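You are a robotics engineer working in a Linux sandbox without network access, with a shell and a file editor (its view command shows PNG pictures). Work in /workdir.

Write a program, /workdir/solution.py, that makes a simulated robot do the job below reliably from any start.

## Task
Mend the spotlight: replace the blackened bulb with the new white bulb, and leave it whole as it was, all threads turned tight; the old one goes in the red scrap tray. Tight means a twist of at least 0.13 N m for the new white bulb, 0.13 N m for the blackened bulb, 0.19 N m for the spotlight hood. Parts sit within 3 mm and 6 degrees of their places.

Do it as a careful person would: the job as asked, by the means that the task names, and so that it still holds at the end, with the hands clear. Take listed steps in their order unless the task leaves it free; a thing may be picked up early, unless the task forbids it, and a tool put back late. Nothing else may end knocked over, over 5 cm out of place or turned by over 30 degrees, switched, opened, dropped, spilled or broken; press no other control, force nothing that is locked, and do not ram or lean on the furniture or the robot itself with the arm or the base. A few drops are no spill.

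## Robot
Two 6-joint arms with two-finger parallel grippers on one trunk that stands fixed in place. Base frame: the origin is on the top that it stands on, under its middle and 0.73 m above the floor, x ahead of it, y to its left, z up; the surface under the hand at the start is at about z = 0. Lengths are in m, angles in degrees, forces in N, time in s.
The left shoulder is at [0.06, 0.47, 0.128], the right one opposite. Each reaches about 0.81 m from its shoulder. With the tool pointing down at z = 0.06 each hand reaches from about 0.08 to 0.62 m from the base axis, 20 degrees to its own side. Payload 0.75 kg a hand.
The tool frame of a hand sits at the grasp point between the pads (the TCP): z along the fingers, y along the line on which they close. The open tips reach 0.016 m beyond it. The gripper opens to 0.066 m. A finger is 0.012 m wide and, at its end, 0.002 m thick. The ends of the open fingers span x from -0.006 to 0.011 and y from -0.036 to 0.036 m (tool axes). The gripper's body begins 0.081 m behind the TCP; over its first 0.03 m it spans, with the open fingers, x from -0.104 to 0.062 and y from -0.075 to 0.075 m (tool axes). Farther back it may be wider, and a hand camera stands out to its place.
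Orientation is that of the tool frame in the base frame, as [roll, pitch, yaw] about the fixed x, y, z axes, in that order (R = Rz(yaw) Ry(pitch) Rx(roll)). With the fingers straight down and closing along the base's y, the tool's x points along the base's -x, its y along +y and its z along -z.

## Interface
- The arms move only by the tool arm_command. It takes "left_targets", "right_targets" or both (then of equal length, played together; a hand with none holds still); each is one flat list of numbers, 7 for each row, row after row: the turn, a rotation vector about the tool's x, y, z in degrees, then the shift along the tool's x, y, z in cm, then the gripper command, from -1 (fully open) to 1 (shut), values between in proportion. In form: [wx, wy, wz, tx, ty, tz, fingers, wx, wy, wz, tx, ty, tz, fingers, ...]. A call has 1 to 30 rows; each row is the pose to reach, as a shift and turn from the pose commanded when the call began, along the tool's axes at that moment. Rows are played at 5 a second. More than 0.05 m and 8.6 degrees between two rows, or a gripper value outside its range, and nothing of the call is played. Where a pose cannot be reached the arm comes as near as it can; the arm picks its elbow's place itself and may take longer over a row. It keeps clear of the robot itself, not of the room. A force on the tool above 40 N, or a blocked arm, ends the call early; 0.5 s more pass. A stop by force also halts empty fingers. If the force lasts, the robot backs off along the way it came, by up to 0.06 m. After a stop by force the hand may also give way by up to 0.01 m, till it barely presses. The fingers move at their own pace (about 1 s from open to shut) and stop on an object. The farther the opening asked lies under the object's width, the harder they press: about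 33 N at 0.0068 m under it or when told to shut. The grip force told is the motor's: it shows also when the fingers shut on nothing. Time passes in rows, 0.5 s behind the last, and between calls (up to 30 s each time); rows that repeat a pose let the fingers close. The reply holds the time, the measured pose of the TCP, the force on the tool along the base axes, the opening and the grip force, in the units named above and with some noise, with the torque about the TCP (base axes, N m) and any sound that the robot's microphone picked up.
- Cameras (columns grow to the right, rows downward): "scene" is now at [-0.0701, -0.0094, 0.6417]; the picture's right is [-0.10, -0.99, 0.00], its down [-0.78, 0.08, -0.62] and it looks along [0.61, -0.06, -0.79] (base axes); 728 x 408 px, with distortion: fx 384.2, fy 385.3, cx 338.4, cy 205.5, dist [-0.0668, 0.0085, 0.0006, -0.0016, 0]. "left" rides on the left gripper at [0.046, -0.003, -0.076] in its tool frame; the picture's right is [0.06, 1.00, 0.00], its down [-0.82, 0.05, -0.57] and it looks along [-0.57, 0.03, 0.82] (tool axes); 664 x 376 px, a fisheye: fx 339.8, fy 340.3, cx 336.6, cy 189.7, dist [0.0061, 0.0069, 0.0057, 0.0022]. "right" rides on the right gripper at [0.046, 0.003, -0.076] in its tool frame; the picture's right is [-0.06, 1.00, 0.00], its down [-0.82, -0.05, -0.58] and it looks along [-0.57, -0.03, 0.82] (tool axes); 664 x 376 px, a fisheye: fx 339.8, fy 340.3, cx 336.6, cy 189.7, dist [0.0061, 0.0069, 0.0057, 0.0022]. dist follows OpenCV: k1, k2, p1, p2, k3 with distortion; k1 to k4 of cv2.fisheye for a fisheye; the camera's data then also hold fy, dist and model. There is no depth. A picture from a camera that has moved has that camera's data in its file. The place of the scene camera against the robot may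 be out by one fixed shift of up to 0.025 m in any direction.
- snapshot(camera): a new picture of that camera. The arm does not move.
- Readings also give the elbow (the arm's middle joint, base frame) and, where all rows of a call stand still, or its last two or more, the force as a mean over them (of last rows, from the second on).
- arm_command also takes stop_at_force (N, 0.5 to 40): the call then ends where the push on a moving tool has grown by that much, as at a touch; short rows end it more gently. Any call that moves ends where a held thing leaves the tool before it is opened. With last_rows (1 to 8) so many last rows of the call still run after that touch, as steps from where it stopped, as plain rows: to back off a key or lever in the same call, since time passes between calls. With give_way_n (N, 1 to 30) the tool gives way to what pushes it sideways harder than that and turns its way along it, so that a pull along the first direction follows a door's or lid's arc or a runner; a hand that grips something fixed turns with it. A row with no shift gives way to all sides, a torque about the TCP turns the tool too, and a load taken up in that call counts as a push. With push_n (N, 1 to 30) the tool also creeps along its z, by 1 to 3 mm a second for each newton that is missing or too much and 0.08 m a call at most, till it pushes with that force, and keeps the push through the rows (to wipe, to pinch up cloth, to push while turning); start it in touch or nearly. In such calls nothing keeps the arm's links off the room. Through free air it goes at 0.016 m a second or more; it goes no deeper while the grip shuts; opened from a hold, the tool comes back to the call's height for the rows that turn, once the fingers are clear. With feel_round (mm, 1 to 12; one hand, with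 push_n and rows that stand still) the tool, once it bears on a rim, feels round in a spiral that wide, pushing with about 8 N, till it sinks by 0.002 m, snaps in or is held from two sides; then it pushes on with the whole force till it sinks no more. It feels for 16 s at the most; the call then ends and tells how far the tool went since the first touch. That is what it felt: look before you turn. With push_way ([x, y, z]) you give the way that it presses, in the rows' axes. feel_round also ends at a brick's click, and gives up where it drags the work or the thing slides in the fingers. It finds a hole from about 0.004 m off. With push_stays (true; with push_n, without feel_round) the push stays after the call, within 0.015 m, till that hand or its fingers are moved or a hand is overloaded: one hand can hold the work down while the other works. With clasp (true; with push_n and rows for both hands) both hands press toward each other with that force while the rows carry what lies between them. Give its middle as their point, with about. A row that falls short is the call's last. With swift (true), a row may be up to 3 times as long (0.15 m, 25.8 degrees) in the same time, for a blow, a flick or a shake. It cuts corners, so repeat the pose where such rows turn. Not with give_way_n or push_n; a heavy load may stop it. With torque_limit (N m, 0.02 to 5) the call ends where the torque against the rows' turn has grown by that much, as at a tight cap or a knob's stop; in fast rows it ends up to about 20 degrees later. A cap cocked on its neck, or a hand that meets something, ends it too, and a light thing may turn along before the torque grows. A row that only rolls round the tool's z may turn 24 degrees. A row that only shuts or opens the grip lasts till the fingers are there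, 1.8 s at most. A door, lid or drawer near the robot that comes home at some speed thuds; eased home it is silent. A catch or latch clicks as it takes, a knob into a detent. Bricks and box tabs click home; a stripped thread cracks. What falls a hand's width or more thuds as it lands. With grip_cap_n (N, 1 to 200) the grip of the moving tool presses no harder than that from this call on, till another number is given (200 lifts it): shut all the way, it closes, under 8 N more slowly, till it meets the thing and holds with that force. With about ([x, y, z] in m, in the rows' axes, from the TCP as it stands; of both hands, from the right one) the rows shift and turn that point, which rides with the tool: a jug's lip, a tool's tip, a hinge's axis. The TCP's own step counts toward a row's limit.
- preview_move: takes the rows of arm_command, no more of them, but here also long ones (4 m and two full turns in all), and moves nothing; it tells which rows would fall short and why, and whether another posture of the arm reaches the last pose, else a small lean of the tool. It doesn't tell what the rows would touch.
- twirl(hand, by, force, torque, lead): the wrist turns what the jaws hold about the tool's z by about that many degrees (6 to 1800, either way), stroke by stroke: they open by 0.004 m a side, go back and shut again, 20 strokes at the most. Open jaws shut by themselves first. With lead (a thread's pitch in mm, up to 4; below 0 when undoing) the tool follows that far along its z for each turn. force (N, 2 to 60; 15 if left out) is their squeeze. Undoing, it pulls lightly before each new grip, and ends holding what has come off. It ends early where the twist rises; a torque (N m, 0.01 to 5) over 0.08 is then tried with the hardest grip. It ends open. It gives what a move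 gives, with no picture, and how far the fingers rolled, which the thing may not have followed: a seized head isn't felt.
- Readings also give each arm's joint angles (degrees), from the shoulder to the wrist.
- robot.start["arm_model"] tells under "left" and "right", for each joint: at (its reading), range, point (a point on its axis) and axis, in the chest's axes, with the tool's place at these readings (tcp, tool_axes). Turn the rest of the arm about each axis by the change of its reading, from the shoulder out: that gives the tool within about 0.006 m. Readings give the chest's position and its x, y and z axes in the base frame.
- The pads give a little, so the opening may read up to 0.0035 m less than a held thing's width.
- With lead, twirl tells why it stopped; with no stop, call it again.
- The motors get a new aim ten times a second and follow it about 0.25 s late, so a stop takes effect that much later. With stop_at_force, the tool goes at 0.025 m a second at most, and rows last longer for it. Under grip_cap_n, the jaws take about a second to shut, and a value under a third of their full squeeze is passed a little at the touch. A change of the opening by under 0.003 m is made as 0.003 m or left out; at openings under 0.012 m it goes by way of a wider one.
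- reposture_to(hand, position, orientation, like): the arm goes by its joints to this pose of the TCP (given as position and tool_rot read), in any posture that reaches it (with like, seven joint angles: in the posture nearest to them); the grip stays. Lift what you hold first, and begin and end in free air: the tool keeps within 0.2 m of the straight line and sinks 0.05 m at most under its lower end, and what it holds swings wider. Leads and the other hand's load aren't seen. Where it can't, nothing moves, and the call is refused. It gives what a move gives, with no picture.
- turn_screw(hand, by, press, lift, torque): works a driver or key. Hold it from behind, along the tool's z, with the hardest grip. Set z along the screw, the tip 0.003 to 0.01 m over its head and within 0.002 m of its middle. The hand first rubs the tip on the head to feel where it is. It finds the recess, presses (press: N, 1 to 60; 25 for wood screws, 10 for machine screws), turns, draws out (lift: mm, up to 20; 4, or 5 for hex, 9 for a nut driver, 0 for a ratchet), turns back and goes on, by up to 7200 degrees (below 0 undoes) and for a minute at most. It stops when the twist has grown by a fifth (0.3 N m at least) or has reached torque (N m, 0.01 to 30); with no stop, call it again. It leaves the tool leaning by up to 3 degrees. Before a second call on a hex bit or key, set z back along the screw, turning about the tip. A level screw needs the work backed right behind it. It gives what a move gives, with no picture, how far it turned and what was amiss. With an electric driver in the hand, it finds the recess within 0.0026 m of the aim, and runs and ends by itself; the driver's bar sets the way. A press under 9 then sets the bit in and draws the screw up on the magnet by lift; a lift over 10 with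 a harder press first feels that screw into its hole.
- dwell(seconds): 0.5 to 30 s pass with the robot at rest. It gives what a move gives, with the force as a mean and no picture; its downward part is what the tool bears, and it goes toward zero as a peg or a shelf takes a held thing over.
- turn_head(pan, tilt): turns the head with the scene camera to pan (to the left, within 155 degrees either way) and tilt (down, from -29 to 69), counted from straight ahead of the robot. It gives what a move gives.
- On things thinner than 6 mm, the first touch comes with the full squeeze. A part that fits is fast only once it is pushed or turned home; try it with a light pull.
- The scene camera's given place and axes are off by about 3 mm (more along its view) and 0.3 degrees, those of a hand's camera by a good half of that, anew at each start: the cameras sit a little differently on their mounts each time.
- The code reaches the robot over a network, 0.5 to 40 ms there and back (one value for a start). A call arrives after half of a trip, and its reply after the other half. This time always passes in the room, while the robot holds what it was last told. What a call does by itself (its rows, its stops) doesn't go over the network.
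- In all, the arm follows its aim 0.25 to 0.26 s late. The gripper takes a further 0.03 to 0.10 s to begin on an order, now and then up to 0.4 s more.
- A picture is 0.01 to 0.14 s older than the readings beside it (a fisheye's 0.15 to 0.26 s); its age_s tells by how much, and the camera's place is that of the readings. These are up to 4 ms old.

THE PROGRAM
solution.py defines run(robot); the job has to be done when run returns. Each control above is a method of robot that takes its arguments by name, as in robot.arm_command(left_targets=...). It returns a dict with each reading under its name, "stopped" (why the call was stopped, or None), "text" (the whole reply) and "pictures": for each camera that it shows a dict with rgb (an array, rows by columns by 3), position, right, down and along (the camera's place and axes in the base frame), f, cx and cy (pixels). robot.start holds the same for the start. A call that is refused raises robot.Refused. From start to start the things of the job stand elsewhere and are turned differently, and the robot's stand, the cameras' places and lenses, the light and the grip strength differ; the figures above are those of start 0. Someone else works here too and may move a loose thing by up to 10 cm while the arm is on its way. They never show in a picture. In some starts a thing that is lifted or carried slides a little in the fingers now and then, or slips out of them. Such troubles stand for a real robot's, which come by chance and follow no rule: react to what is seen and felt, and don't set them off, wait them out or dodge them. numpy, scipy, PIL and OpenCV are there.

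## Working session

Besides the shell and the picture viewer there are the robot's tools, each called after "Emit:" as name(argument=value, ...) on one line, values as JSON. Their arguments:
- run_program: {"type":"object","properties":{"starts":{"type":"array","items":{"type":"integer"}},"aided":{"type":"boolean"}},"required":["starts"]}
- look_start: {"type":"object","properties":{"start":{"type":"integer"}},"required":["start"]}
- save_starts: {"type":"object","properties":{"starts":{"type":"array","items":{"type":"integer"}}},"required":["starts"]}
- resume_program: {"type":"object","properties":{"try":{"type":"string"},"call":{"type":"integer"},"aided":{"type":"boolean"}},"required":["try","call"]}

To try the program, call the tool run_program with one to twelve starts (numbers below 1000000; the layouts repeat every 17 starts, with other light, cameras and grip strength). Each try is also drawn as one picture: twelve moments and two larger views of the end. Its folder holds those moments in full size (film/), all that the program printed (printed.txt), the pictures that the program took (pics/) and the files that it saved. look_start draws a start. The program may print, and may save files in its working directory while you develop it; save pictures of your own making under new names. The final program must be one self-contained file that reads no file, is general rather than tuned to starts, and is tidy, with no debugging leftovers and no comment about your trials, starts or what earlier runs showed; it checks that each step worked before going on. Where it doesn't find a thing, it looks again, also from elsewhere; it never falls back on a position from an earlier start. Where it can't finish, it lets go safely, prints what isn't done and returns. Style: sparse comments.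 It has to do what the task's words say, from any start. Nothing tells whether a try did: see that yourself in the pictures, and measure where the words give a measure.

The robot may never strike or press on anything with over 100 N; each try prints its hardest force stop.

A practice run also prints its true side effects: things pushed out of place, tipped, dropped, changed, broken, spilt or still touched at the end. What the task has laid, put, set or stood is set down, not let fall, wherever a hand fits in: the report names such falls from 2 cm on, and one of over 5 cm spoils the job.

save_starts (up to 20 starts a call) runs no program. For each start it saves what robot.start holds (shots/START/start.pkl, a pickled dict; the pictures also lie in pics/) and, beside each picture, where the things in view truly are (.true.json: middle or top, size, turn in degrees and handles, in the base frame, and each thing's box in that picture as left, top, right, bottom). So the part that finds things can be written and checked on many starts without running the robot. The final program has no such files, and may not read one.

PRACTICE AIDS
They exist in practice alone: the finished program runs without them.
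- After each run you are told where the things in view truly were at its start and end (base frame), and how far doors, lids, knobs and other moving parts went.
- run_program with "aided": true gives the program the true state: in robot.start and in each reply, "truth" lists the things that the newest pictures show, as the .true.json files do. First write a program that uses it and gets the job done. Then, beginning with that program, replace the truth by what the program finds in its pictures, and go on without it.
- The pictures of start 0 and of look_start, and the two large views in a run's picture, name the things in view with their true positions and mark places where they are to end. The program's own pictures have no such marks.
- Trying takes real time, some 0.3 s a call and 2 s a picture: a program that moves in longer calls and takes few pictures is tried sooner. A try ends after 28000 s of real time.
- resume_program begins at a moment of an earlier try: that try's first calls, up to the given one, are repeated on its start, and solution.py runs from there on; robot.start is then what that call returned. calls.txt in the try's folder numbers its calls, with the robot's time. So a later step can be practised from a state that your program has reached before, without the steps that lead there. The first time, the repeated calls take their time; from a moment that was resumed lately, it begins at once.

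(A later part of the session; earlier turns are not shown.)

```bash
cd /workdir; wc -l src/*.py; cat build.sh
```

```text
  151 src/10_geometry.py
  229 src/20_view.py
  148 src/30_shapes.py
  116 src/35_survey.py
  200 src/40_arm.py
  585 src/50_job.py
 1429 total
#!/bin/bash
# dev build: build.sh [extra file];  final: build.sh final
cd /workdir
if [ "$1" = final ]; then cat src/*.py | grep -v '# DEV$' > solution.py
else cat src/*.py $@ dev/rec.py > solution.py; fi
python -m py_compile solution.py && wc -l solution.py; rm -rf __pycache__
```

```bash
cd /workdir; cat src/50_job.py | head -420
```

```text
def best_plan(plans):
    return max(plans, key=lambda plan: plan[0])


class Job:
    def __init__(self, robot):
        self.robot = robot
        self.arms = [Arm(robot, side) for side in ('left', 'right')]
        self.hood = Part('hood', HOOD, 0.0305, HOOD_SEAT, 33, HOOD_PITCH, 0.42)
        self.lens = Part('lens', LENS, 0.0185, NECK_TOP, 22)
        self.old, self.new = Bulb('blackened bulb', OLD_BULB), Bulb('new bulb', NEW_BULB)
        self.stack = [self.old, self.lens, self.hood]
        self.head_shift = np.zeros(3)
        self.lamp = self.tray = self.holder = self.survey = self.heights = None

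    # What stands where

    def solids(self, but=None):
        top = max([NECK_TOP] + [part.seat + part.shape.height for part in self.stack if part is not but])
        found = [(self.lamp, solid) for solid in (Solid(0, 0, 0, 0, 0.029, top), FOOT_SOLID, PLATE_SOLID)]
        if self.tray:
            found += [(self.tray, solid) for solid in TRAY_WALLS + [TRAY_FLOOR]]
        if self.holder:
            found += [(self.holder, BOARD_SOLID), (self.holder, RING_SOLID)]
        loose = [part for part in (self.hood, self.lens, self.new) if part.pose and part not in self.stack]
        return found + [part.solid() for part in loose if part is not but]

    def hulls(self):
        return [pose.at(solid.hull()) for pose, solid in self.solids()]

    def glance(self):
        self.robot.dwell(seconds=0.5)
        view = View(self.robot.snapshot(camera='scene')['pictures']['scene'])
        view.p += self.head_shift
        keep(view)  # DEV
        return Survey(view)

    def look_round(self):
        for arm in self.arms:
            self.park(arm)
        for pan, tilt in ((0, 66), (20, 58), (-20, 58)):
            self.robot.turn_head(pan=pan, tilt=tilt)
            survey = self.glance()
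            lamp, tray, view = survey.lamp(), survey.tray(), survey.view
            if lamp and tray:
                break
        else:
            raise Trouble('the spotlight or the tray is not in sight')
        self.lamp = standing(view.on_level(view.project(lamp.p), 0), lamp.yaw)
        self.survey, self.tray, self.holder = survey, tray, survey.holder()
        view.blank(*self.hulls()[:2])
        self.heights = survey.heights(self.hulls())
        log('survey', self.lamp.p, self.lamp.yaw, self.tray.p, self.holder and self.holder.p)  # DEV

    def true_up(self, arm, first):
        """Work out an arm's joint errors from a look at the lamp; the first arm also places the head camera."""
        out = level(self.lamp.p - arm.chain.shoulder)
        for back, height in ((0.07, 0.17), (0.11, 0.2)):
            reach = min(norm(out) - back, 0.52)
            self.go(arm, Pose(level(arm.chain.shoulder, height) + reach * unit(out), pointing_down(yaw_of(out))))
            view, top = arm.look(), self.lamp.at(Z * WHOLE_LAMP.height)
            guesses = [self.lamp] + [self.lamp.turned(turn(3 * way), top) for way in circle(6)]
            seen, score = locate(view, WHOLE_LAMP, guesses, 0.045, (0.02, 5), (12, 8, 6, 4, 3, 2), 8)
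            mark(view, WHOLE_LAMP, seen, score)  # DEV
            if score > 0.6:
                break
        else:
            raise Trouble(f'the {arm.side} camera does not show the spotlight')
        if first:
            self.head_shift += level(seen.p - self.lamp.p)
            self.lamp = standing(level(seen.p), self.lamp.yaw)
        q = arm.chain.follow(*(self.lamp @ seen.inverse() @ arm.pose), arm.q)
        log('true_up', arm.side, score, q - arm.q, 1000 * self.head_shift)  # DEV
        if q is None or np.abs(q - arm.q).max() > 10:
            raise Trouble('the spotlight has been moved')
        arm.offset = q - arm.q

    # Moving

    def park(self, arm):
        home = Pose(np.array([0.28, arm.chain.shoulder[1], 0.24]), pointing_down(0))
        if norm(arm.pose.p - home.p) > 0.04:
            arm.travel(home)

    def go(self, arm, goal):
        self.park(self.arms[arm is self.arms[0]])
        arm.travel(goal)

    def nearest_arm(self, p):
        return min(self.arms, key=lambda arm: norm(p - arm.chain.shoulder))

    @property
    def worker(self):
        return self.nearest_arm(self.lamp.p)

    def ease(self, arm, tool, part):
        """How well the arm can hold this pose with its fingers open round the part; -inf if not at all."""
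        lean = angle(tool.axis, -Z)
        if lean > 58:
            return -np.inf
        fingers = np.vstack([finger_hull(side, part.opening) for side in (1, -1)])
        points = tool.at(np.vstack([fingers, HAND]))
        gaps = np.min([solid.distance(pose.local(points)) for pose, solid in self.solids(part)]
                      + [points[:, 2] - in_grid(self.heights, points), norm(points[:, :2], axis=1) - 0.03], 0)
        gap = min(gaps[:len(fingers)].min(), gaps[len(fingers):].min() / 3, 0.008)
        q = arm.solve(tool) if gap > 0.0015 else None
        stretch = norm(tool.at(-0.2 * Z) - arm.chain.shoulder)
        if q is None or not (0.24 < stretch < 0.585 and 22 < q[4] < 117):
            return -np.inf
        return gap / 0.004 - lean / 100 - abs(q[3]) / 200 - (q[5] / 200) ** 4 - max(stretch - 0.55, 0) / 0.04

    def easiest(self, arm, part, poses, grip):
        """Of the part's poses, each spun every way about its axis, the one that suits the arm best."""
        options = [(pose.spun(by), 0.05 * (by == 0)) for pose in poses for by in range(0, 360, 12)]
        return best_plan((self.ease(arm, pose @ grip.inverse(), part) + bonus, pose) for pose, bonus in options)

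    # Seeing parts

    def hover(self, arm, part, p, aside=0.0):
        """Hold the hand upright over p, or that far beside it; tells whether it can."""
        ways = [Pose(np.array([-0.02, y, 0]), part.grip().R) for y in {aside, -aside}]
        ease, place, way = best_plan((*self.easiest(arm, part, [standing(p)], way), way) for way in ways)
        if ease > -np.inf:
            self.go(arm, place @ way.inverse())
        return ease > -np.inf

    def inspect(self, part, p):
        arm = self.nearest_arm(p)
        for height in (0.1, 0.15):
            if self.hover(arm, part, level(p, height)):
                view, slack = arm.look(), (0.01, 10)
                fit = locate(view, part.shape, part.likely_poses(p), 0.025, slack, count=12)
                pose, score = polish(view, part.shape, fit, slack)
                mark(view, part.shape, pose, score)  # DEV
                log('inspect', part.name, score, pose.at(Z * 0.032), yaw_of(pose.axis), angle(pose.axis, Z))  # DEV
                if score > 0.5 and -0.016 < pose.at(part.shape.hulls())[..., 2].min() < 0.022:
                    part.pose = pose.spun_like(part.pose or pose)
                    return True
        return False

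    def find(self, part):
        """Look at the likeliest place; if it isn't there, look round again and go through the whole table."""
        for thorough in (False, True):
            if thorough:
                self.look_round()
            places = self.survey.strays(self.hulls())
            if thorough:
                places += self.survey.clutter(self.heights)
            for p in self.survey.candidates(part, places, self.lamp.p)[:6 if thorough else 2]:
                if self.inspect(part, p):
                    return
        raise Trouble(f'the {part.name} is not in sight')

    def lamp_shape(self):
        return lamp_with(self.stack[-1].shape, self.stack[-1].seat + self.stack[-1].proud) if self.stack else OPEN_LAMP

    def lies_on_lamp(self, part):
        self.hover(self.worker, part, level(self.lamp.p, 0.16))
        view = self.worker.look()
        shapes = lamp_with(part.shape, part.seat + TURNS * part.pitch), self.lamp_shape()
        with_it, without = (locate(view, shape, [self.lamp], 0.015, (0.004, 1))[1] for shape in shapes)
        log('on lamp', part.name, with_it, without)  # DEV
        return with_it > max(without, 0.55)

    def sight_lamp_past(self, arm, shape, span, heights=(0,)):
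        """See where the lamp is, looking past the held part."""
        view = self.sight_held(arm)
        lamp, score = locate(view, shape, [self.lamp.shifted(z * Z) for z in heights], span, (0.003, 0.5), count=24)
        mark(view, shape, lamp, score)  # DEV
        log('lamp', score, 1000 * lamp.at(Z * NECK_TOP), 1000 * self.lamp.p, angle(lamp.axis, Z))  # DEV
        if score < 0.38:
            raise Trouble('the spotlight is not where it was')
        return lamp

    def approach_lamp(self, arm):
        """Carry the held part to the lamp, and see that this still stands in its place."""
        self.hover(arm, arm.held, level(self.lamp.p, arm.CRUISE), 0.1)
        seen = self.sight_lamp_past(arm, self.lamp_shape(), 0.02)
        if norm(level(seen.at(Z * NECK_TOP) - self.lamp.p)) > 0.005:
            self.lamp = standing(level(seen.at(Z * NECK_TOP)), seen.yaw)

    def sight_loose(self, arm, part, span):
        view = arm.look()
        flat = not isinstance(part, Bulb) and angle(part.pose.axis, Z) < 6
        guess = part.pose.turned(swing(part.pose.axis, Z), part.pose.at(Z * part.waist)) if flat else part.pose
        pose, score = locate(view, part.shape, [guess], span, (0.004, 0.1 if flat else 5))
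        mark(view, part.shape, pose, score)  # DEV
        log('sight', part.name, score, 1000 * pose.p, 1000 * (pose.p - part.pose.p), angle(pose.axis, Z))  # DEV
        part.pose = pose if score > 0.42 else None
        if part.pose is None:
            raise Trouble(f'the {part.name} is not where it was')

    def sight_lamp(self, arm, span):
        """See where the lamp is, and how far its uppermost part stands proud of its seat."""
        view, part, slack = arm.look(), self.stack[-1], (0.004, 1)
        first = locate(view, lamp_with(part.shape, part.seat + part.proud), [self.lamp], span, slack)[0]
        heights = np.arange(-0.0015, TURNS * part.pitch + 0.005, 0.00075)
        fits = [refine(view, lamp_with(part.shape, part.seat + z), first, slack, (3, 2, 2)) for z in heights]
        best = np.argmax([score for _, score in fits])
        pose, score = fits[best]
        mark(view, (part.shape, part.seat + heights[best]), pose, score)  # DEV
        log('lamp+', part.name, score, 1000 * heights[best], 1000 * pose.at(Z * 0.09), pose.yaw, angle(pose.axis, Z))  # DEV
        if score < 0.45:
            raise Trouble('the spotlight is not as it was')
        part.proud = heights[best]
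        waist = pose.at(Z * (part.seat + part.proud + part.waist))
        self.lamp, part.pose = standing(level(waist), pose.yaw), standing(waist - Z * part.waist)

    def sight_held(self, arm):
        """See how the part sits in the fingers now; gives the view without it."""
        view, part = arm.look(), arm.held
        tool, guess, slack = arm.pose, arm.load, (0.003, 5)
        shape = part.shape_in_hand
        slid = [guess.turned(turn(by * tool.R[:, 1]), tool.at(0.01 * Z)).shifted(out * tool.axis)
                for by in range(-21, 22, 7) for out in np.linspace(-0.004, 0.016, 6)]
        near = refine(view, shape, guess, slack, (8, 6, 4, 3, 2, 2))
        far = polish(view, shape, locate(view, shape, slid, 0.009, slack, count=12), slack)
        pose, score = far if far[1] > near[1] + 0.04 else near
        mark(view, shape, pose, score)  # DEV
        log('held', part.name, score, 1000 * (arm.pose.local(pose.p) - arm.grip.p), angle(pose.axis, guess.axis))  # DEV
        if score < 0.45:
            raise Trouble(f'the {part.name} does not sit right in the fingers')
        arm.grip = arm.pose.inverse() @ pose.spun_like(guess)
        view.blank(*pose.at(part.shape.hulls()))
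        return view

    # Taking and putting down

    def close_in(self, arm, part, grip, span=0.003):
        """Bring the open fingers round the part by eye, and shut them."""
        for _ in range(4):
            if part in self.stack:
                self.sight_lamp(arm, span)
            else:
                self.sight_loose(arm, part, span)
            goal = part.pose.spun_like(arm.pose @ grip) @ grip.inverse()
            if norm(goal.p - arm.pose.p) > 0.008:
                span = 0.003
                arm.settle(goal.shifted(goal.axis * (goal.axis @ (arm.pose.p - goal.p))), 0.0015)
                arm.move(goal, 0.006)
            else:
                arm.settle(goal)
                break
        arm.jaws(0, grip_cap_n=part.squeeze)
        log('shut', part.name, arm.width, arm.force, 1000 * arm.pose.local(goal.p))  # DEV
        if abs(arm.width + 0.0015 - part.width) > 0.003:
            arm.jaws(part.opening)
            raise Trouble(f'the fingers missed the {part.name}')
        arm.held, arm.grip = part, grip

    def grasp(self, arm, part, pose, lean=0.0):
        grip = part.grip(lean)
        goal = pose @ grip.inverse()
        arm.opening = part.opening
        self.go(arm, goal.shifted(-0.045 * goal.axis))
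        self.close_in(arm, part, grip, 0.015)

    def release(self, arm):
        part, arm.held = arm.held, None
        part.pose = arm.pose @ arm.grip
        arm.jaws(part.opening)

    def withdraw(self, arm):
        back = arm.pose.shifted(-0.035 * arm.pose.axis)
        if arm.solve(back) is not None:
            arm.move(back, 0.008)
        arm.rise()

    def lift(self, arm):
        arm.held.pose = None
        raised = arm.pose.shifted(0.045 * Z)
        if arm.pose.p[2] < arm.CRUISE - 0.01 and arm.solve(raised) is not None:
            arm.move(raised, 0.006)
        arm.rise()

    def regrip(self, arm, wrist):
        part = arm.held
        self.release(arm)
        arm.roll(wrist - arm.wrist)
        self.close_in(arm, part, part.grip())

    def over_lamp(self, arm, z, wrist):
        """An upright pose on the lamp's axis that the hand grips with its wrist rolled so far."""
        return standing(level(self.lamp.p, z), yaw_of(arm.chain.shoulder - self.lamp.p) - wrist)

    def take_off(self, arm, part):
        self.grasp(arm, part, self.over_lamp(arm, part.seat + part.proud, 150 if part.pitch else 0))
        if part.pitch:
            self.unscrew(arm, part)
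        self.stack.remove(part)
        self.lift(arm)

    def unscrew(self, arm, part):
        for stroke in range(10):
            if stroke:
                self.regrip(arm, 155)
            else:
                arm.roll(-60, -part.pitch / 6, 6)
            by = -155 - arm.wrist
            free = arm.roll(by, part.pitch * by / 360, torque_limit=0.2)
            nearly_off = part.proud > (TURNS - 1.1) * part.pitch or stroke > 2
            if (nearly_off or not free) and not arm.feel(0.007, 7):
                return
        raise Trouble(f'the {part.name} does not come off')

    def set_down(self, arm, pose):
        self.go(arm, pose.shifted(0.04 * Z) @ arm.grip.inverse())
        self.sight_held(arm)
        goal = pose @ arm.grip.inverse()
        arm.settle(goal.shifted(0.012 * Z), 0.003)
        arm.feel(-0.019 if isinstance(arm.held, Bulb) else -0.026, 4)
        log('touch', 1000 * (arm.pose.p - goal.p))  # DEV
        self.release(arm)
        self.withdraw(arm)

    def free_spots(self, arm, near, but=None):
        room = self.survey.room()
        for pose, solid in self.solids(but):
            room = np.minimum(room, solid.distance(pose.local(GRID)))
        reach = norm(GRID - level(arm.chain.shoulder), axis=-1)
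        merit = 8 * np.minimum(room, 0.08) - norm(GRID - level(near), axis=-1)
        if self.new.pose and self.new is not but:
            behind = level(self.new.pose.p) + 0.14 * unit(level(self.new.pose.axis))
            merit += 3 * np.minimum(norm(GRID - behind, axis=-1), 0.15)
        merit[(room < 0.05) | (np.abs(reach - 0.37) > 0.14) | (norm(GRID, axis=-1) < 0.17) | (GRID[..., 0] < 0.06)] = -9
        for _ in range(4):
            if merit.max() > -9:
                spot = GRID[np.unravel_index(merit.argmax(), merit.shape)]
                merit[norm(GRID - spot, axis=-1) < 0.05] = -9
                yield spot

    def holding(self, part):
        return next((arm for arm in self.arms if arm.held is part), None)

    def pick_up(self, part, ways):
        """Take a loose part in the easiest of these ways (arm, lean, merit); gives the arm, or None."""
        plans = []
        for arm, lean, merit in ways:
            ease, pose = self.easiest(arm, part, [part.pose], part.grip(lean))
            plans.append((ease + merit, arm, pose, lean))
        ease, arm, pose, lean = best_plan(plans)
        log('pick', part.name, arm.side, lean, [plan[0] for plan in plans])  # DEV
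        if ease == -np.inf:
            return None
        self.grasp(arm, part, pose, lean)
        self.lift(arm)
        return arm

    def put_down(self, arm, taker):
        """Put the held part on the table, as nearly upright as it will go, where taker gets at it well."""
        part = arm.held
        spots = list(self.free_spots(taker, arm.pose.p, part))
        for (tilt, height), spot in product(part.rests, spots):
            plans, next_grip = [], part.grip(max(tilt - 38, 0))
            for pose in part.resting(spot, tilt, height):
                ease, spun = self.easiest(arm, part, [pose], arm.grip)
                plans.append((ease + 2 * self.easiest(taker, part, [pose], next_grip)[0], spun))
            ease, pose = best_plan(plans)
            log('spot', tilt, spot, ease)  # DEV
            if ease > -np.inf:
                self.set_down(arm, pose)
                if not self.inspect(part, spot):
                    part.pose = None
                return
        raise Trouble(f'there is no room to put the {part.name} down')

    def fetch(self, part, ways, suits):
        """Gives an arm that holds the part in a grip that suits, putting it down between grips if need be."""
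        taker = max(ways, key=lambda way: way[2])[0]
        anyhow = [(arm, side * lean, -lean / 30) for arm in self.arms for side in (1, -1)
                  for lean in (0, 38, 45, 52, 65, 80, 95, 128, 135, 142, 180)]
        for _ in range(5):
            if part in self.stack:
                self.take_off(taker if norm(level(self.lamp.p - taker.chain.shoulder)) < 0.54 else self.worker, part)
            if part.pose is None and not self.holding(part):
                self.find(part)
            arm = self.holding(part) or self.pick_up(part, ways) or self.pick_up(part, anyhow)
            if arm is None:
                break
            if suits(arm):
                return arm
            self.put_down(arm, taker)
        raise Trouble(f'the {part.name} cannot be taken')

    # The steps

    def get_bearings(self):
        for arm in self.arms:
            if arm.mount is None:
                self.park(arm)
                arm.anchor()
                arm.find_camera()
        self.look_round()
        worker = self.worker
        self.true_up(worker, True)
        self.true_up(self.arms[worker is self.arms[0]], False)
        self.look_round()
        self.find(self.new)

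    def set_aside(self, part):
        if part in self.stack or self.holding(part):
            self.put_down(self.fetch(part, [(self.worker, 0, 0)], lambda arm: True), self.worker)
        if part.pose is None:
            self.find(part)

    def into_tray(self, arm):
        """The best way for the arm to lay the bulb in the tray."""
        plans = []
        for tilt in (35, 45, 52, 72):
            poses = [leaning(self.tray.at(Z * tilt / 8000) - 0.025 * heading(yaw), 0, yaw, tilt)
                     for yaw in range(0, 360, 20)]
            ease, pose = self.easiest(arm, self.old, poses, arm.grip)
            plans.append((ease + tilt / 40, pose))
        log('tray plan', arm.side, [plan[0] for plan in plans])  # DEV
        return best_plan(plans)

    def scrap(self):
        ways = [(self.nearest_arm(self.tray.p), lean, 0) for lean in (45, 65, 80)]
```

```bash
cd /workdir; sed -n '421,900p' src/50_job.py
```

```text
        arm = self.fetch(self.old, ways, lambda arm: self.into_tray(arm)[0] > -np.inf)
        pose = self.into_tray(arm)[1]
        self.go(arm, arm.above(pose @ arm.grip.inverse()))
        if self.glance().tray_moved(self.tray):
            raise Trouble('the tray has been moved')
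        self.set_down(arm, pose)
        self.old.pose = None
        self.look_round()
        if not self.survey.tray_filled(self.tray):
            raise Trouble('the blackened bulb is not in the tray')

    def over_socket(self, arm, grip):
        return self.easiest(arm, self.new, [self.lamp.shifted(Z * self.new.threshold)], grip)

    def stand_bulb(self, part):
        ways = [(arm, lean, self.over_socket(arm, part.grip(lean))[0] - abs(lean - 36) / 30)
                for arm in self.arms for lean in (30, 36, 42, 48, 54)]
        arm = self.fetch(part, ways, lambda arm: arm.grip.p[0] > 0.015 and self.over_socket(arm, arm.grip)[0] > -np.inf)
        self.approach_lamp(arm)
        ease, upright = self.over_socket(arm, arm.grip)
        if ease == -np.inf:
            raise Trouble('the new bulb has slid in the fingers')
        self.go(arm, upright.shifted(0.06 * Z) @ arm.grip.inverse())
        arm.settle(upright.shifted(0.05 * Z) @ arm.grip.inverse(), 0.003)
        arm.settle(upright.shifted(0.02 * Z) @ arm.grip.inverse(), 0.003)
        ahead = unit(level(arm.pose.axis))
        for offset in (None, 0, 0.0025, -0.0025):
            lamp = self.sight_lamp_past(arm, OPEN_LAMP, 0.008, np.linspace(-0.009, 0.009, 13))
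            ready = Pose(lamp.at(Z * 0.047) + (offset or 0) * ahead, lamp.R).spun_like(upright)
            arm.settle(ready @ arm.grip.inverse(), 0.002 if offset is None else 0.001)
            if offset is not None:
                arm.feel(-0.022, 7)
                log('tip', 1000 * lamp.local((arm.pose @ arm.grip).p))  # DEV
                if lamp.local(arm.load.p)[2] < part.threshold + 0.003:
                    return self.leave_on_lamp(arm)
                arm.move(arm.pose.shifted(0.006 * Z))
        raise Trouble('the new bulb does not go into the socket')

    def leave_on_lamp(self, arm):
        part = arm.held
        self.stack.append(part)
        part.proud = part.threshold - part.seat
        self.release(arm)
        self.withdraw(arm)

    def check_seat(self, part):
        arm = self.worker
        self.go(arm, self.over_lamp(arm, part.seat + 0.045, arm.wrist) @ part.grip().inverse())
        self.sight_lamp(arm, 0.005)
        if part.proud > 0.002:
            self.take_off(arm, part)
            raise Trouble(f'the {part.name} did not sit on its seat')

    def tighten(self, part):
        arm = self.worker
        self.grasp(arm, part, self.over_lamp(arm, part.seat + part.proud, -50))
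        for _ in range(12):
            starting = part.proud > (TURNS - 0.4) * part.pitch
            if starting:
                arm.feel(-0.006, 7)
            by = min(150 - arm.wrist, 200 if starting else 360)
            if not arm.roll(by, part.pitch * by / 360, torque_limit=0.15) and self.wring(arm, part.twist):
                self.release(arm)
                return self.withdraw(arm)
            self.regrip(arm, -155)
        raise Trouble(f'the {part.name} does not tighten')

    def wring(self, arm, twist):
        """Turn on in small steps; tells whether about that twist was reached."""
        for _ in range(15):
            arm.roll(3)
            if arm.twist > twist or arm.wrist > 165:
                break
        return arm.twist > 0.85 * twist

    def mount(self, part):
        if part not in self.stack:
            (self.stand_bulb if part is self.new else self.slip_over)(part)
        if part.pitch:
            self.tighten(part)
        self.check_seat(part)

    def slip_over(self, part):
        """Lower the part over the lamp's uppermost one, trying a little aside where it catches."""
        arm = self.fetch(part, [(self.worker, 0, 0)], lambda arm: arm is self.worker and angle(arm.grip.axis, -Z) < 20)
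        self.approach_lamp(arm)
        top = self.stack[-1].seat + self.stack[-1].shape.height
        self.go(arm, self.over_lamp(arm, top + 0.015, 0) @ arm.grip.inverse())
        lamp = self.sight_lamp_past(arm, LAMP_BASE, 0.01)
        self.lamp = standing(level(lamp.at(Z * 0.09)), lamp.yaw)
        middle = self.over_lamp(arm, top + 0.004, 0) @ arm.grip.inverse()
        for offset in np.vstack([[0, 0, 0], 0.001 * circle(4), 0.002 * circle(6)]):
            line = Pose(level(middle.p + offset, min(middle.p[2], arm.pose.p[2] + 0.003)), middle.R)
            arm.settle(line, 0.0005)
            arm.feel(part.seat - arm.load.p[2] - 0.006, 5, line)
            log('base', 1000 * self.lamp.local(arm.load.p))  # DEV
            if arm.load.p[2] < part.threshold + 0.0025:
                return self.leave_on_lamp(arm)
        raise Trouble(f'the {part.name} does not go on')

    # When something goes wrong

    def free_hands(self):
        """Bring both hands up; gives the part that has left the fingers, if any."""
        lost = None
        for arm in self.arms:
            arm.pause()
            if arm.held and arm.held in self.stack:
                self.release(arm)
            elif arm.held and arm.width < arm.held.width - 0.008:
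                lost, arm.held = arm.held, None
                lost.pose = None
                arm.jaws(arm.OPEN)
            if arm.held:
                self.lift(arm)
            elif arm.pose.p[2] < arm.CRUISE - 0.01:
                self.withdraw(arm)
        return lost

    def recover(self):
        lost = self.free_hands()
        if self.lamp:
            self.look_round()
        if lost and self.lies_on_lamp(lost):
            self.stack.append(lost)
            lost.proud = lost.threshold - lost.seat

    def give_up(self):
        try:
            self.free_hands()
            for arm in self.arms:
                if arm.held:
                    self.put_down(arm, arm)
                self.park(arm)
        except (Trouble, self.robot.Refused) as trouble:
            print(f'Clearing the hands: {trouble}')

    def attempt(self, name, step, *parts):
        for again in range(6):
            try:
                if again:
                    self.recover()
                step(*parts)
                return True
            except (Trouble, self.robot.Refused) as trouble:
                log('TROUBLE', name, trouble, where(trouble))  # DEV
                print(f'Trying to {name}: {trouble}')
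        return False


def run(robot):
    job = Job(robot)
    steps = [('find the things', job.get_bearings),
             ('take off the hood', job.set_aside, job.hood),
             ('take off the lens', job.set_aside, job.lens),
             ('put the blackened bulb in the tray', job.scrap),
             ('screw the new bulb in', job.mount, job.new),
             ('put the lens back', job.mount, job.lens),
             ('screw the hood on', job.mount, job.hood),
             ('clear the hands', job.look_round)]
    while steps and job.attempt(*steps[0]):
        steps.pop(0)
    if steps:
        job.give_up()
        print('Not done: ' + ', '.join(step[0] for step in steps))
```

```bash
cd /workdir; cat src/40_arm.py
```

```text
class Arm:
    """One arm. Its pose is that of its readings, corrected by what its camera has shown."""

    FRICTION = np.array([0.17, 0.75, 0.35, 0.08, 0.12, 0.1])
    OPEN, CRUISE = 0.066, 0.17

    def __init__(self, robot, side):
        self.robot, self.side = robot, side
        self.chain = Chain(robot.start['arm_model'][side], np.array(robot.start['chest position']))
        self.read(robot.start)
        self.aim, self.stopped, self.opening = self.q.copy(), None, self.OPEN
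        self.offset, self.sag, self.lead = np.zeros((3, 6))
        self.mount = self.held = self.grip = None

    def read(self, reply):
        def value(name):
            return np.array(reply[f'{self.side}_{name}'], float)
        self.reading = Pose(value('position'), Rotation.from_euler('xyz', value('tool_rot'), degrees=True).as_matrix())
        rough = value('joint angles')[self.chain.moving]
        fine = self.chain.follow(*self.reading, rough)
        self.q = rough if fine is None else fine
        self.force, self.twist = value('wrist_force'), -value('wrist_torque') @ self.reading.axis
        self.width = float(value('gripper_width'))

    @property
    def pose(self):
        return self.chain.pose(self.q + self.offset)

    @property
    def load(self):
        """The pose of the held part."""
        return self.pose @ self.grip

    @property
    def wrist(self):
        """How far the wrist is rolled in the sense that tightens."""
        return self.q[5] * self.chain.sense

    def solve(self, pose):
        q = self.chain.solve(*pose)
        return None if q is None else q - self.offset

    def send(self, rows, aim, **options):
        grip = float(np.clip(1 - 2 * self.opening / self.OPEN, -1, 1))
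        targets = [float(x) for row in rows for x in (*row, grip)]
        reply = self.robot.arm_command(**{self.side + '_targets': targets}, **options)
        self.read(reply)
        self.stopped = reply['stopped'] or ('out of reach' if 'out of reach' in reply['text'] else None)
        self.aim = self.q.copy() if self.stopped else aim
        return not self.stopped

    def play(self, aims, **options):
        for first in range(0, len(aims), 20):
            batch = aims[first:first + 20]
            p0, R0 = self.chain.pose(self.aim)
            rows = [np.r_[turn_vector(R0.T @ R), 100 * R0.T @ (p - p0)] for p, R in map(self.chain.pose, batch)]
            if not self.send(rows, batch[-1], **options):
                return False
        return True

    def path(self, goal, stride):
        """Joint angles along the straight way to goal, the wrist rolling evenly."""
        (p0, R0), (p1, R1) = self.chain.pose(self.q), self.chain.pose(goal)
        count = int(max(norm(p1 - p0) / stride, angle(R0[:, 2], R1[:, 2]) / 5)) + 1
        while True:
            q, way = self.q, [self.q]
            for part in np.linspace(0, 1, count + 1)[1:]:
                q = self.chain.follow(p0 + (p1 - p0) * part, swing(R0[:, 2], R1[:, 2], part) @ R0, q)
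                if q is None or count > 300:
                    raise Trouble(f'the {self.side} arm has no straight way to its goal')
                way.append(np.r_[q[:5], self.q[5] + (goal[5] - self.q[5]) * part])
            facings = [self.chain.pose(q).R for q in way]
            widest = max(norm(turn_vector(a.T @ b)) for a, b in zip(facings, facings[1:]))
            if widest < 6:
                return way
            count = int(count * widest / 5.8) + 1

    def move(self, pose, stride=0.03, aside=(0, 0), rest=False):
        """One straight move; the aim makes up for each joint's sag and leads it by its friction.

        aside is a small level shift that is left to the wrist, whose joints stick least.
        With rest, the other joints are left without a lead, so that they don't creep."""
        goal = self.solve(pose)
        if goal is None:
            raise Trouble(f'the {self.side} arm does not reach {np.round(pose.p, 3)}')
        if not self.stopped:
            self.sag = self.aim - self.lead - self.q
        self.lead[:3] *= not rest
        here, _, points, axes = self.chain.frames(goal)
        self.sag[3:5] += np.degrees(np.linalg.solve(np.cross(axes, here - points)[3:5, :2].T, aside[:2]))
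        way, aims = self.path(goal, stride), []
        for before, q in zip(way, way[1:]):
            self.lead = np.clip(self.lead + 12 * self.FRICTION * (q - before), -self.FRICTION, self.FRICTION)
            aims.append(q + self.sag + self.lead)
        if not self.play(aims):
            raise Trouble(f'the {self.side} arm was stopped: {self.stopped}')

    def miss(self, pose):
        """How far the fingers, or the lower end of what they hold, are from where pose would put them."""
        point = self.grip.p if self.held else np.zeros(3)
        return pose.at(point) - self.pose.at(point)

    def settle(self, pose, within=0.0006):
        for _ in range(12):
            miss = self.miss(pose)
            if norm(miss[:2]) > max(within, 0.002) or abs(miss[2]) > max(within, 0.0013) \
                    or norm(turn_vector(pose.R.T @ self.pose.R)) > 1.2:
                self.move(pose, 0.01)
                log('  settle', -1000 * self.miss(pose), turn_vector(self.pose.R @ pose.R.T), self.force)  # DEV
            elif norm(miss[:2]) > within:
                self.move(self.pose, aside=0.8 * miss, rest=True)
                log('  trim', -1000 * self.miss(pose), turn_vector(self.pose.R @ pose.R.T), self.force)  # DEV
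            else:
                break

    def feel(self, by, force, line=None):
        """Go up or down that far in short steps, unless something resists with that force; tells whether it did.

        With line, a pose, the tool is kept plumb with it."""
        start, sign = self.pose.p[2], np.sign(by)
        for _ in range(int(abs(by) / 0.001) + 12):
            if sign * (self.pose.p[2] - start - by) > 0:
                return False
            self.move(self.pose.shifted(sign * 0.002 * Z), aside=0.7 * self.miss(line or self.pose))
            log('  feel', -1000 * self.miss(line or self.pose)[:2], 1000 * (self.pose.p[2] - start), self.force)  # DEV
            if -sign * self.force[2] > force:
                break
        return True

    def above(self, pose):
        """The pose at carrying height, righted and drawn in as far as is needed to reach it."""
        raised, inward = level(pose.p, max(pose.p[2], self.CRUISE)), unit(level(self.chain.shoulder - pose.p))
        options = [Pose(raised + by * inward, swing(pose.axis, -Z, part) @ pose.R)
                   for part in (0, 0.25, 0.5, 1) for by in np.arange(0, 0.1, 0.01)]
        return next((option for option in options if self.solve(option) is not None), options[0])

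    def rise(self):
        if self.pose.p[2] < self.CRUISE - 0.01:
            self.move(self.above(self.pose), 0.02)

    def travel(self, goal):
        """Go over everything on the table, and round the head's post."""
        self.rise()
        here, there = self.pose, self.above(goal)
        run = level(there.p - here.p)
        part = -here.p @ run / max(run @ run, 1e-9)
        nearest = level(here.p) + part * run
        if 0 < part < 1 and norm(nearest) < 0.14:
            self.move(Pose(level(0.16 * unit(nearest), self.CRUISE), swing(here.axis, there.axis, part) @ here.R))
        self.move(there)
        if norm(there.p - goal.p) > 0.002:
            self.move(goal, 0.015)

    def anchor(self):
        """Make the commanded pose a known one."""
        p, R = self.chain.pose(self.aim)
        orientation = Rotation.from_matrix(R).as_euler('xyz', degrees=True)
        like = np.zeros(7)
        like[self.chain.moving] = self.aim
        self.read(self.robot.reposture_to(hand=self.side, position=p.tolist(), orientation=orientation.tolist(),
                                          like=like.tolist()))

    def jaws(self, opening, **options):
        self.opening = opening
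        return self.send([np.zeros(6)], self.aim, **options)

    def roll(self, by, advance=0.0, pace=20.0, **options):
        count = int(abs(by) / pace) + 1
        rows = [np.array([0, 0, by, 0, 0, 100 * advance]) * (i + 1) / count for i in range(count)]
        aim = self.aim + np.eye(6)[5] * by * self.chain.sense
        p, R = self.chain.pose(aim)
        done = self.send(rows, self.chain.follow(p + advance * R[:, 2], R, aim), **options)
        log('  roll', by, self.wrist, self.twist, self.force, self.width, 1000 * self.pose.p)  # DEV
        return done

    def pause(self):
        self.read(self.robot.dwell(seconds=0.5))

    def snapshot(self):
        self.pause()
        return View(self.robot.snapshot(camera=self.side)['pictures'][self.side])

    def find_camera(self):
        """Place the camera on the hand by the outline of the open fingers."""
        view = self.snapshot()
        view.p, view.R = given = self.reading.inverse() @ Pose(view.p, view.R)
        fingers, score = locate(view, FINGERS, [standing((0, 0, 0))], 0.006, (0.003, 0.2))
        log('fingers', self.side, 1000 * fingers.p, score)  # DEV
        if score < 0.5:
            raise Trouble(f'the {self.side} camera does not show the fingers')
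        self.mount = fingers.inverse() @ given

    def look(self):
        view = self.snapshot()
        view.p, view.R = self.pose @ self.mount
        view.blank(*(self.pose.at(finger_hull(side, self.width)) for side in (1, -1)))
        keep(view, self)  # DEV
        return view
```

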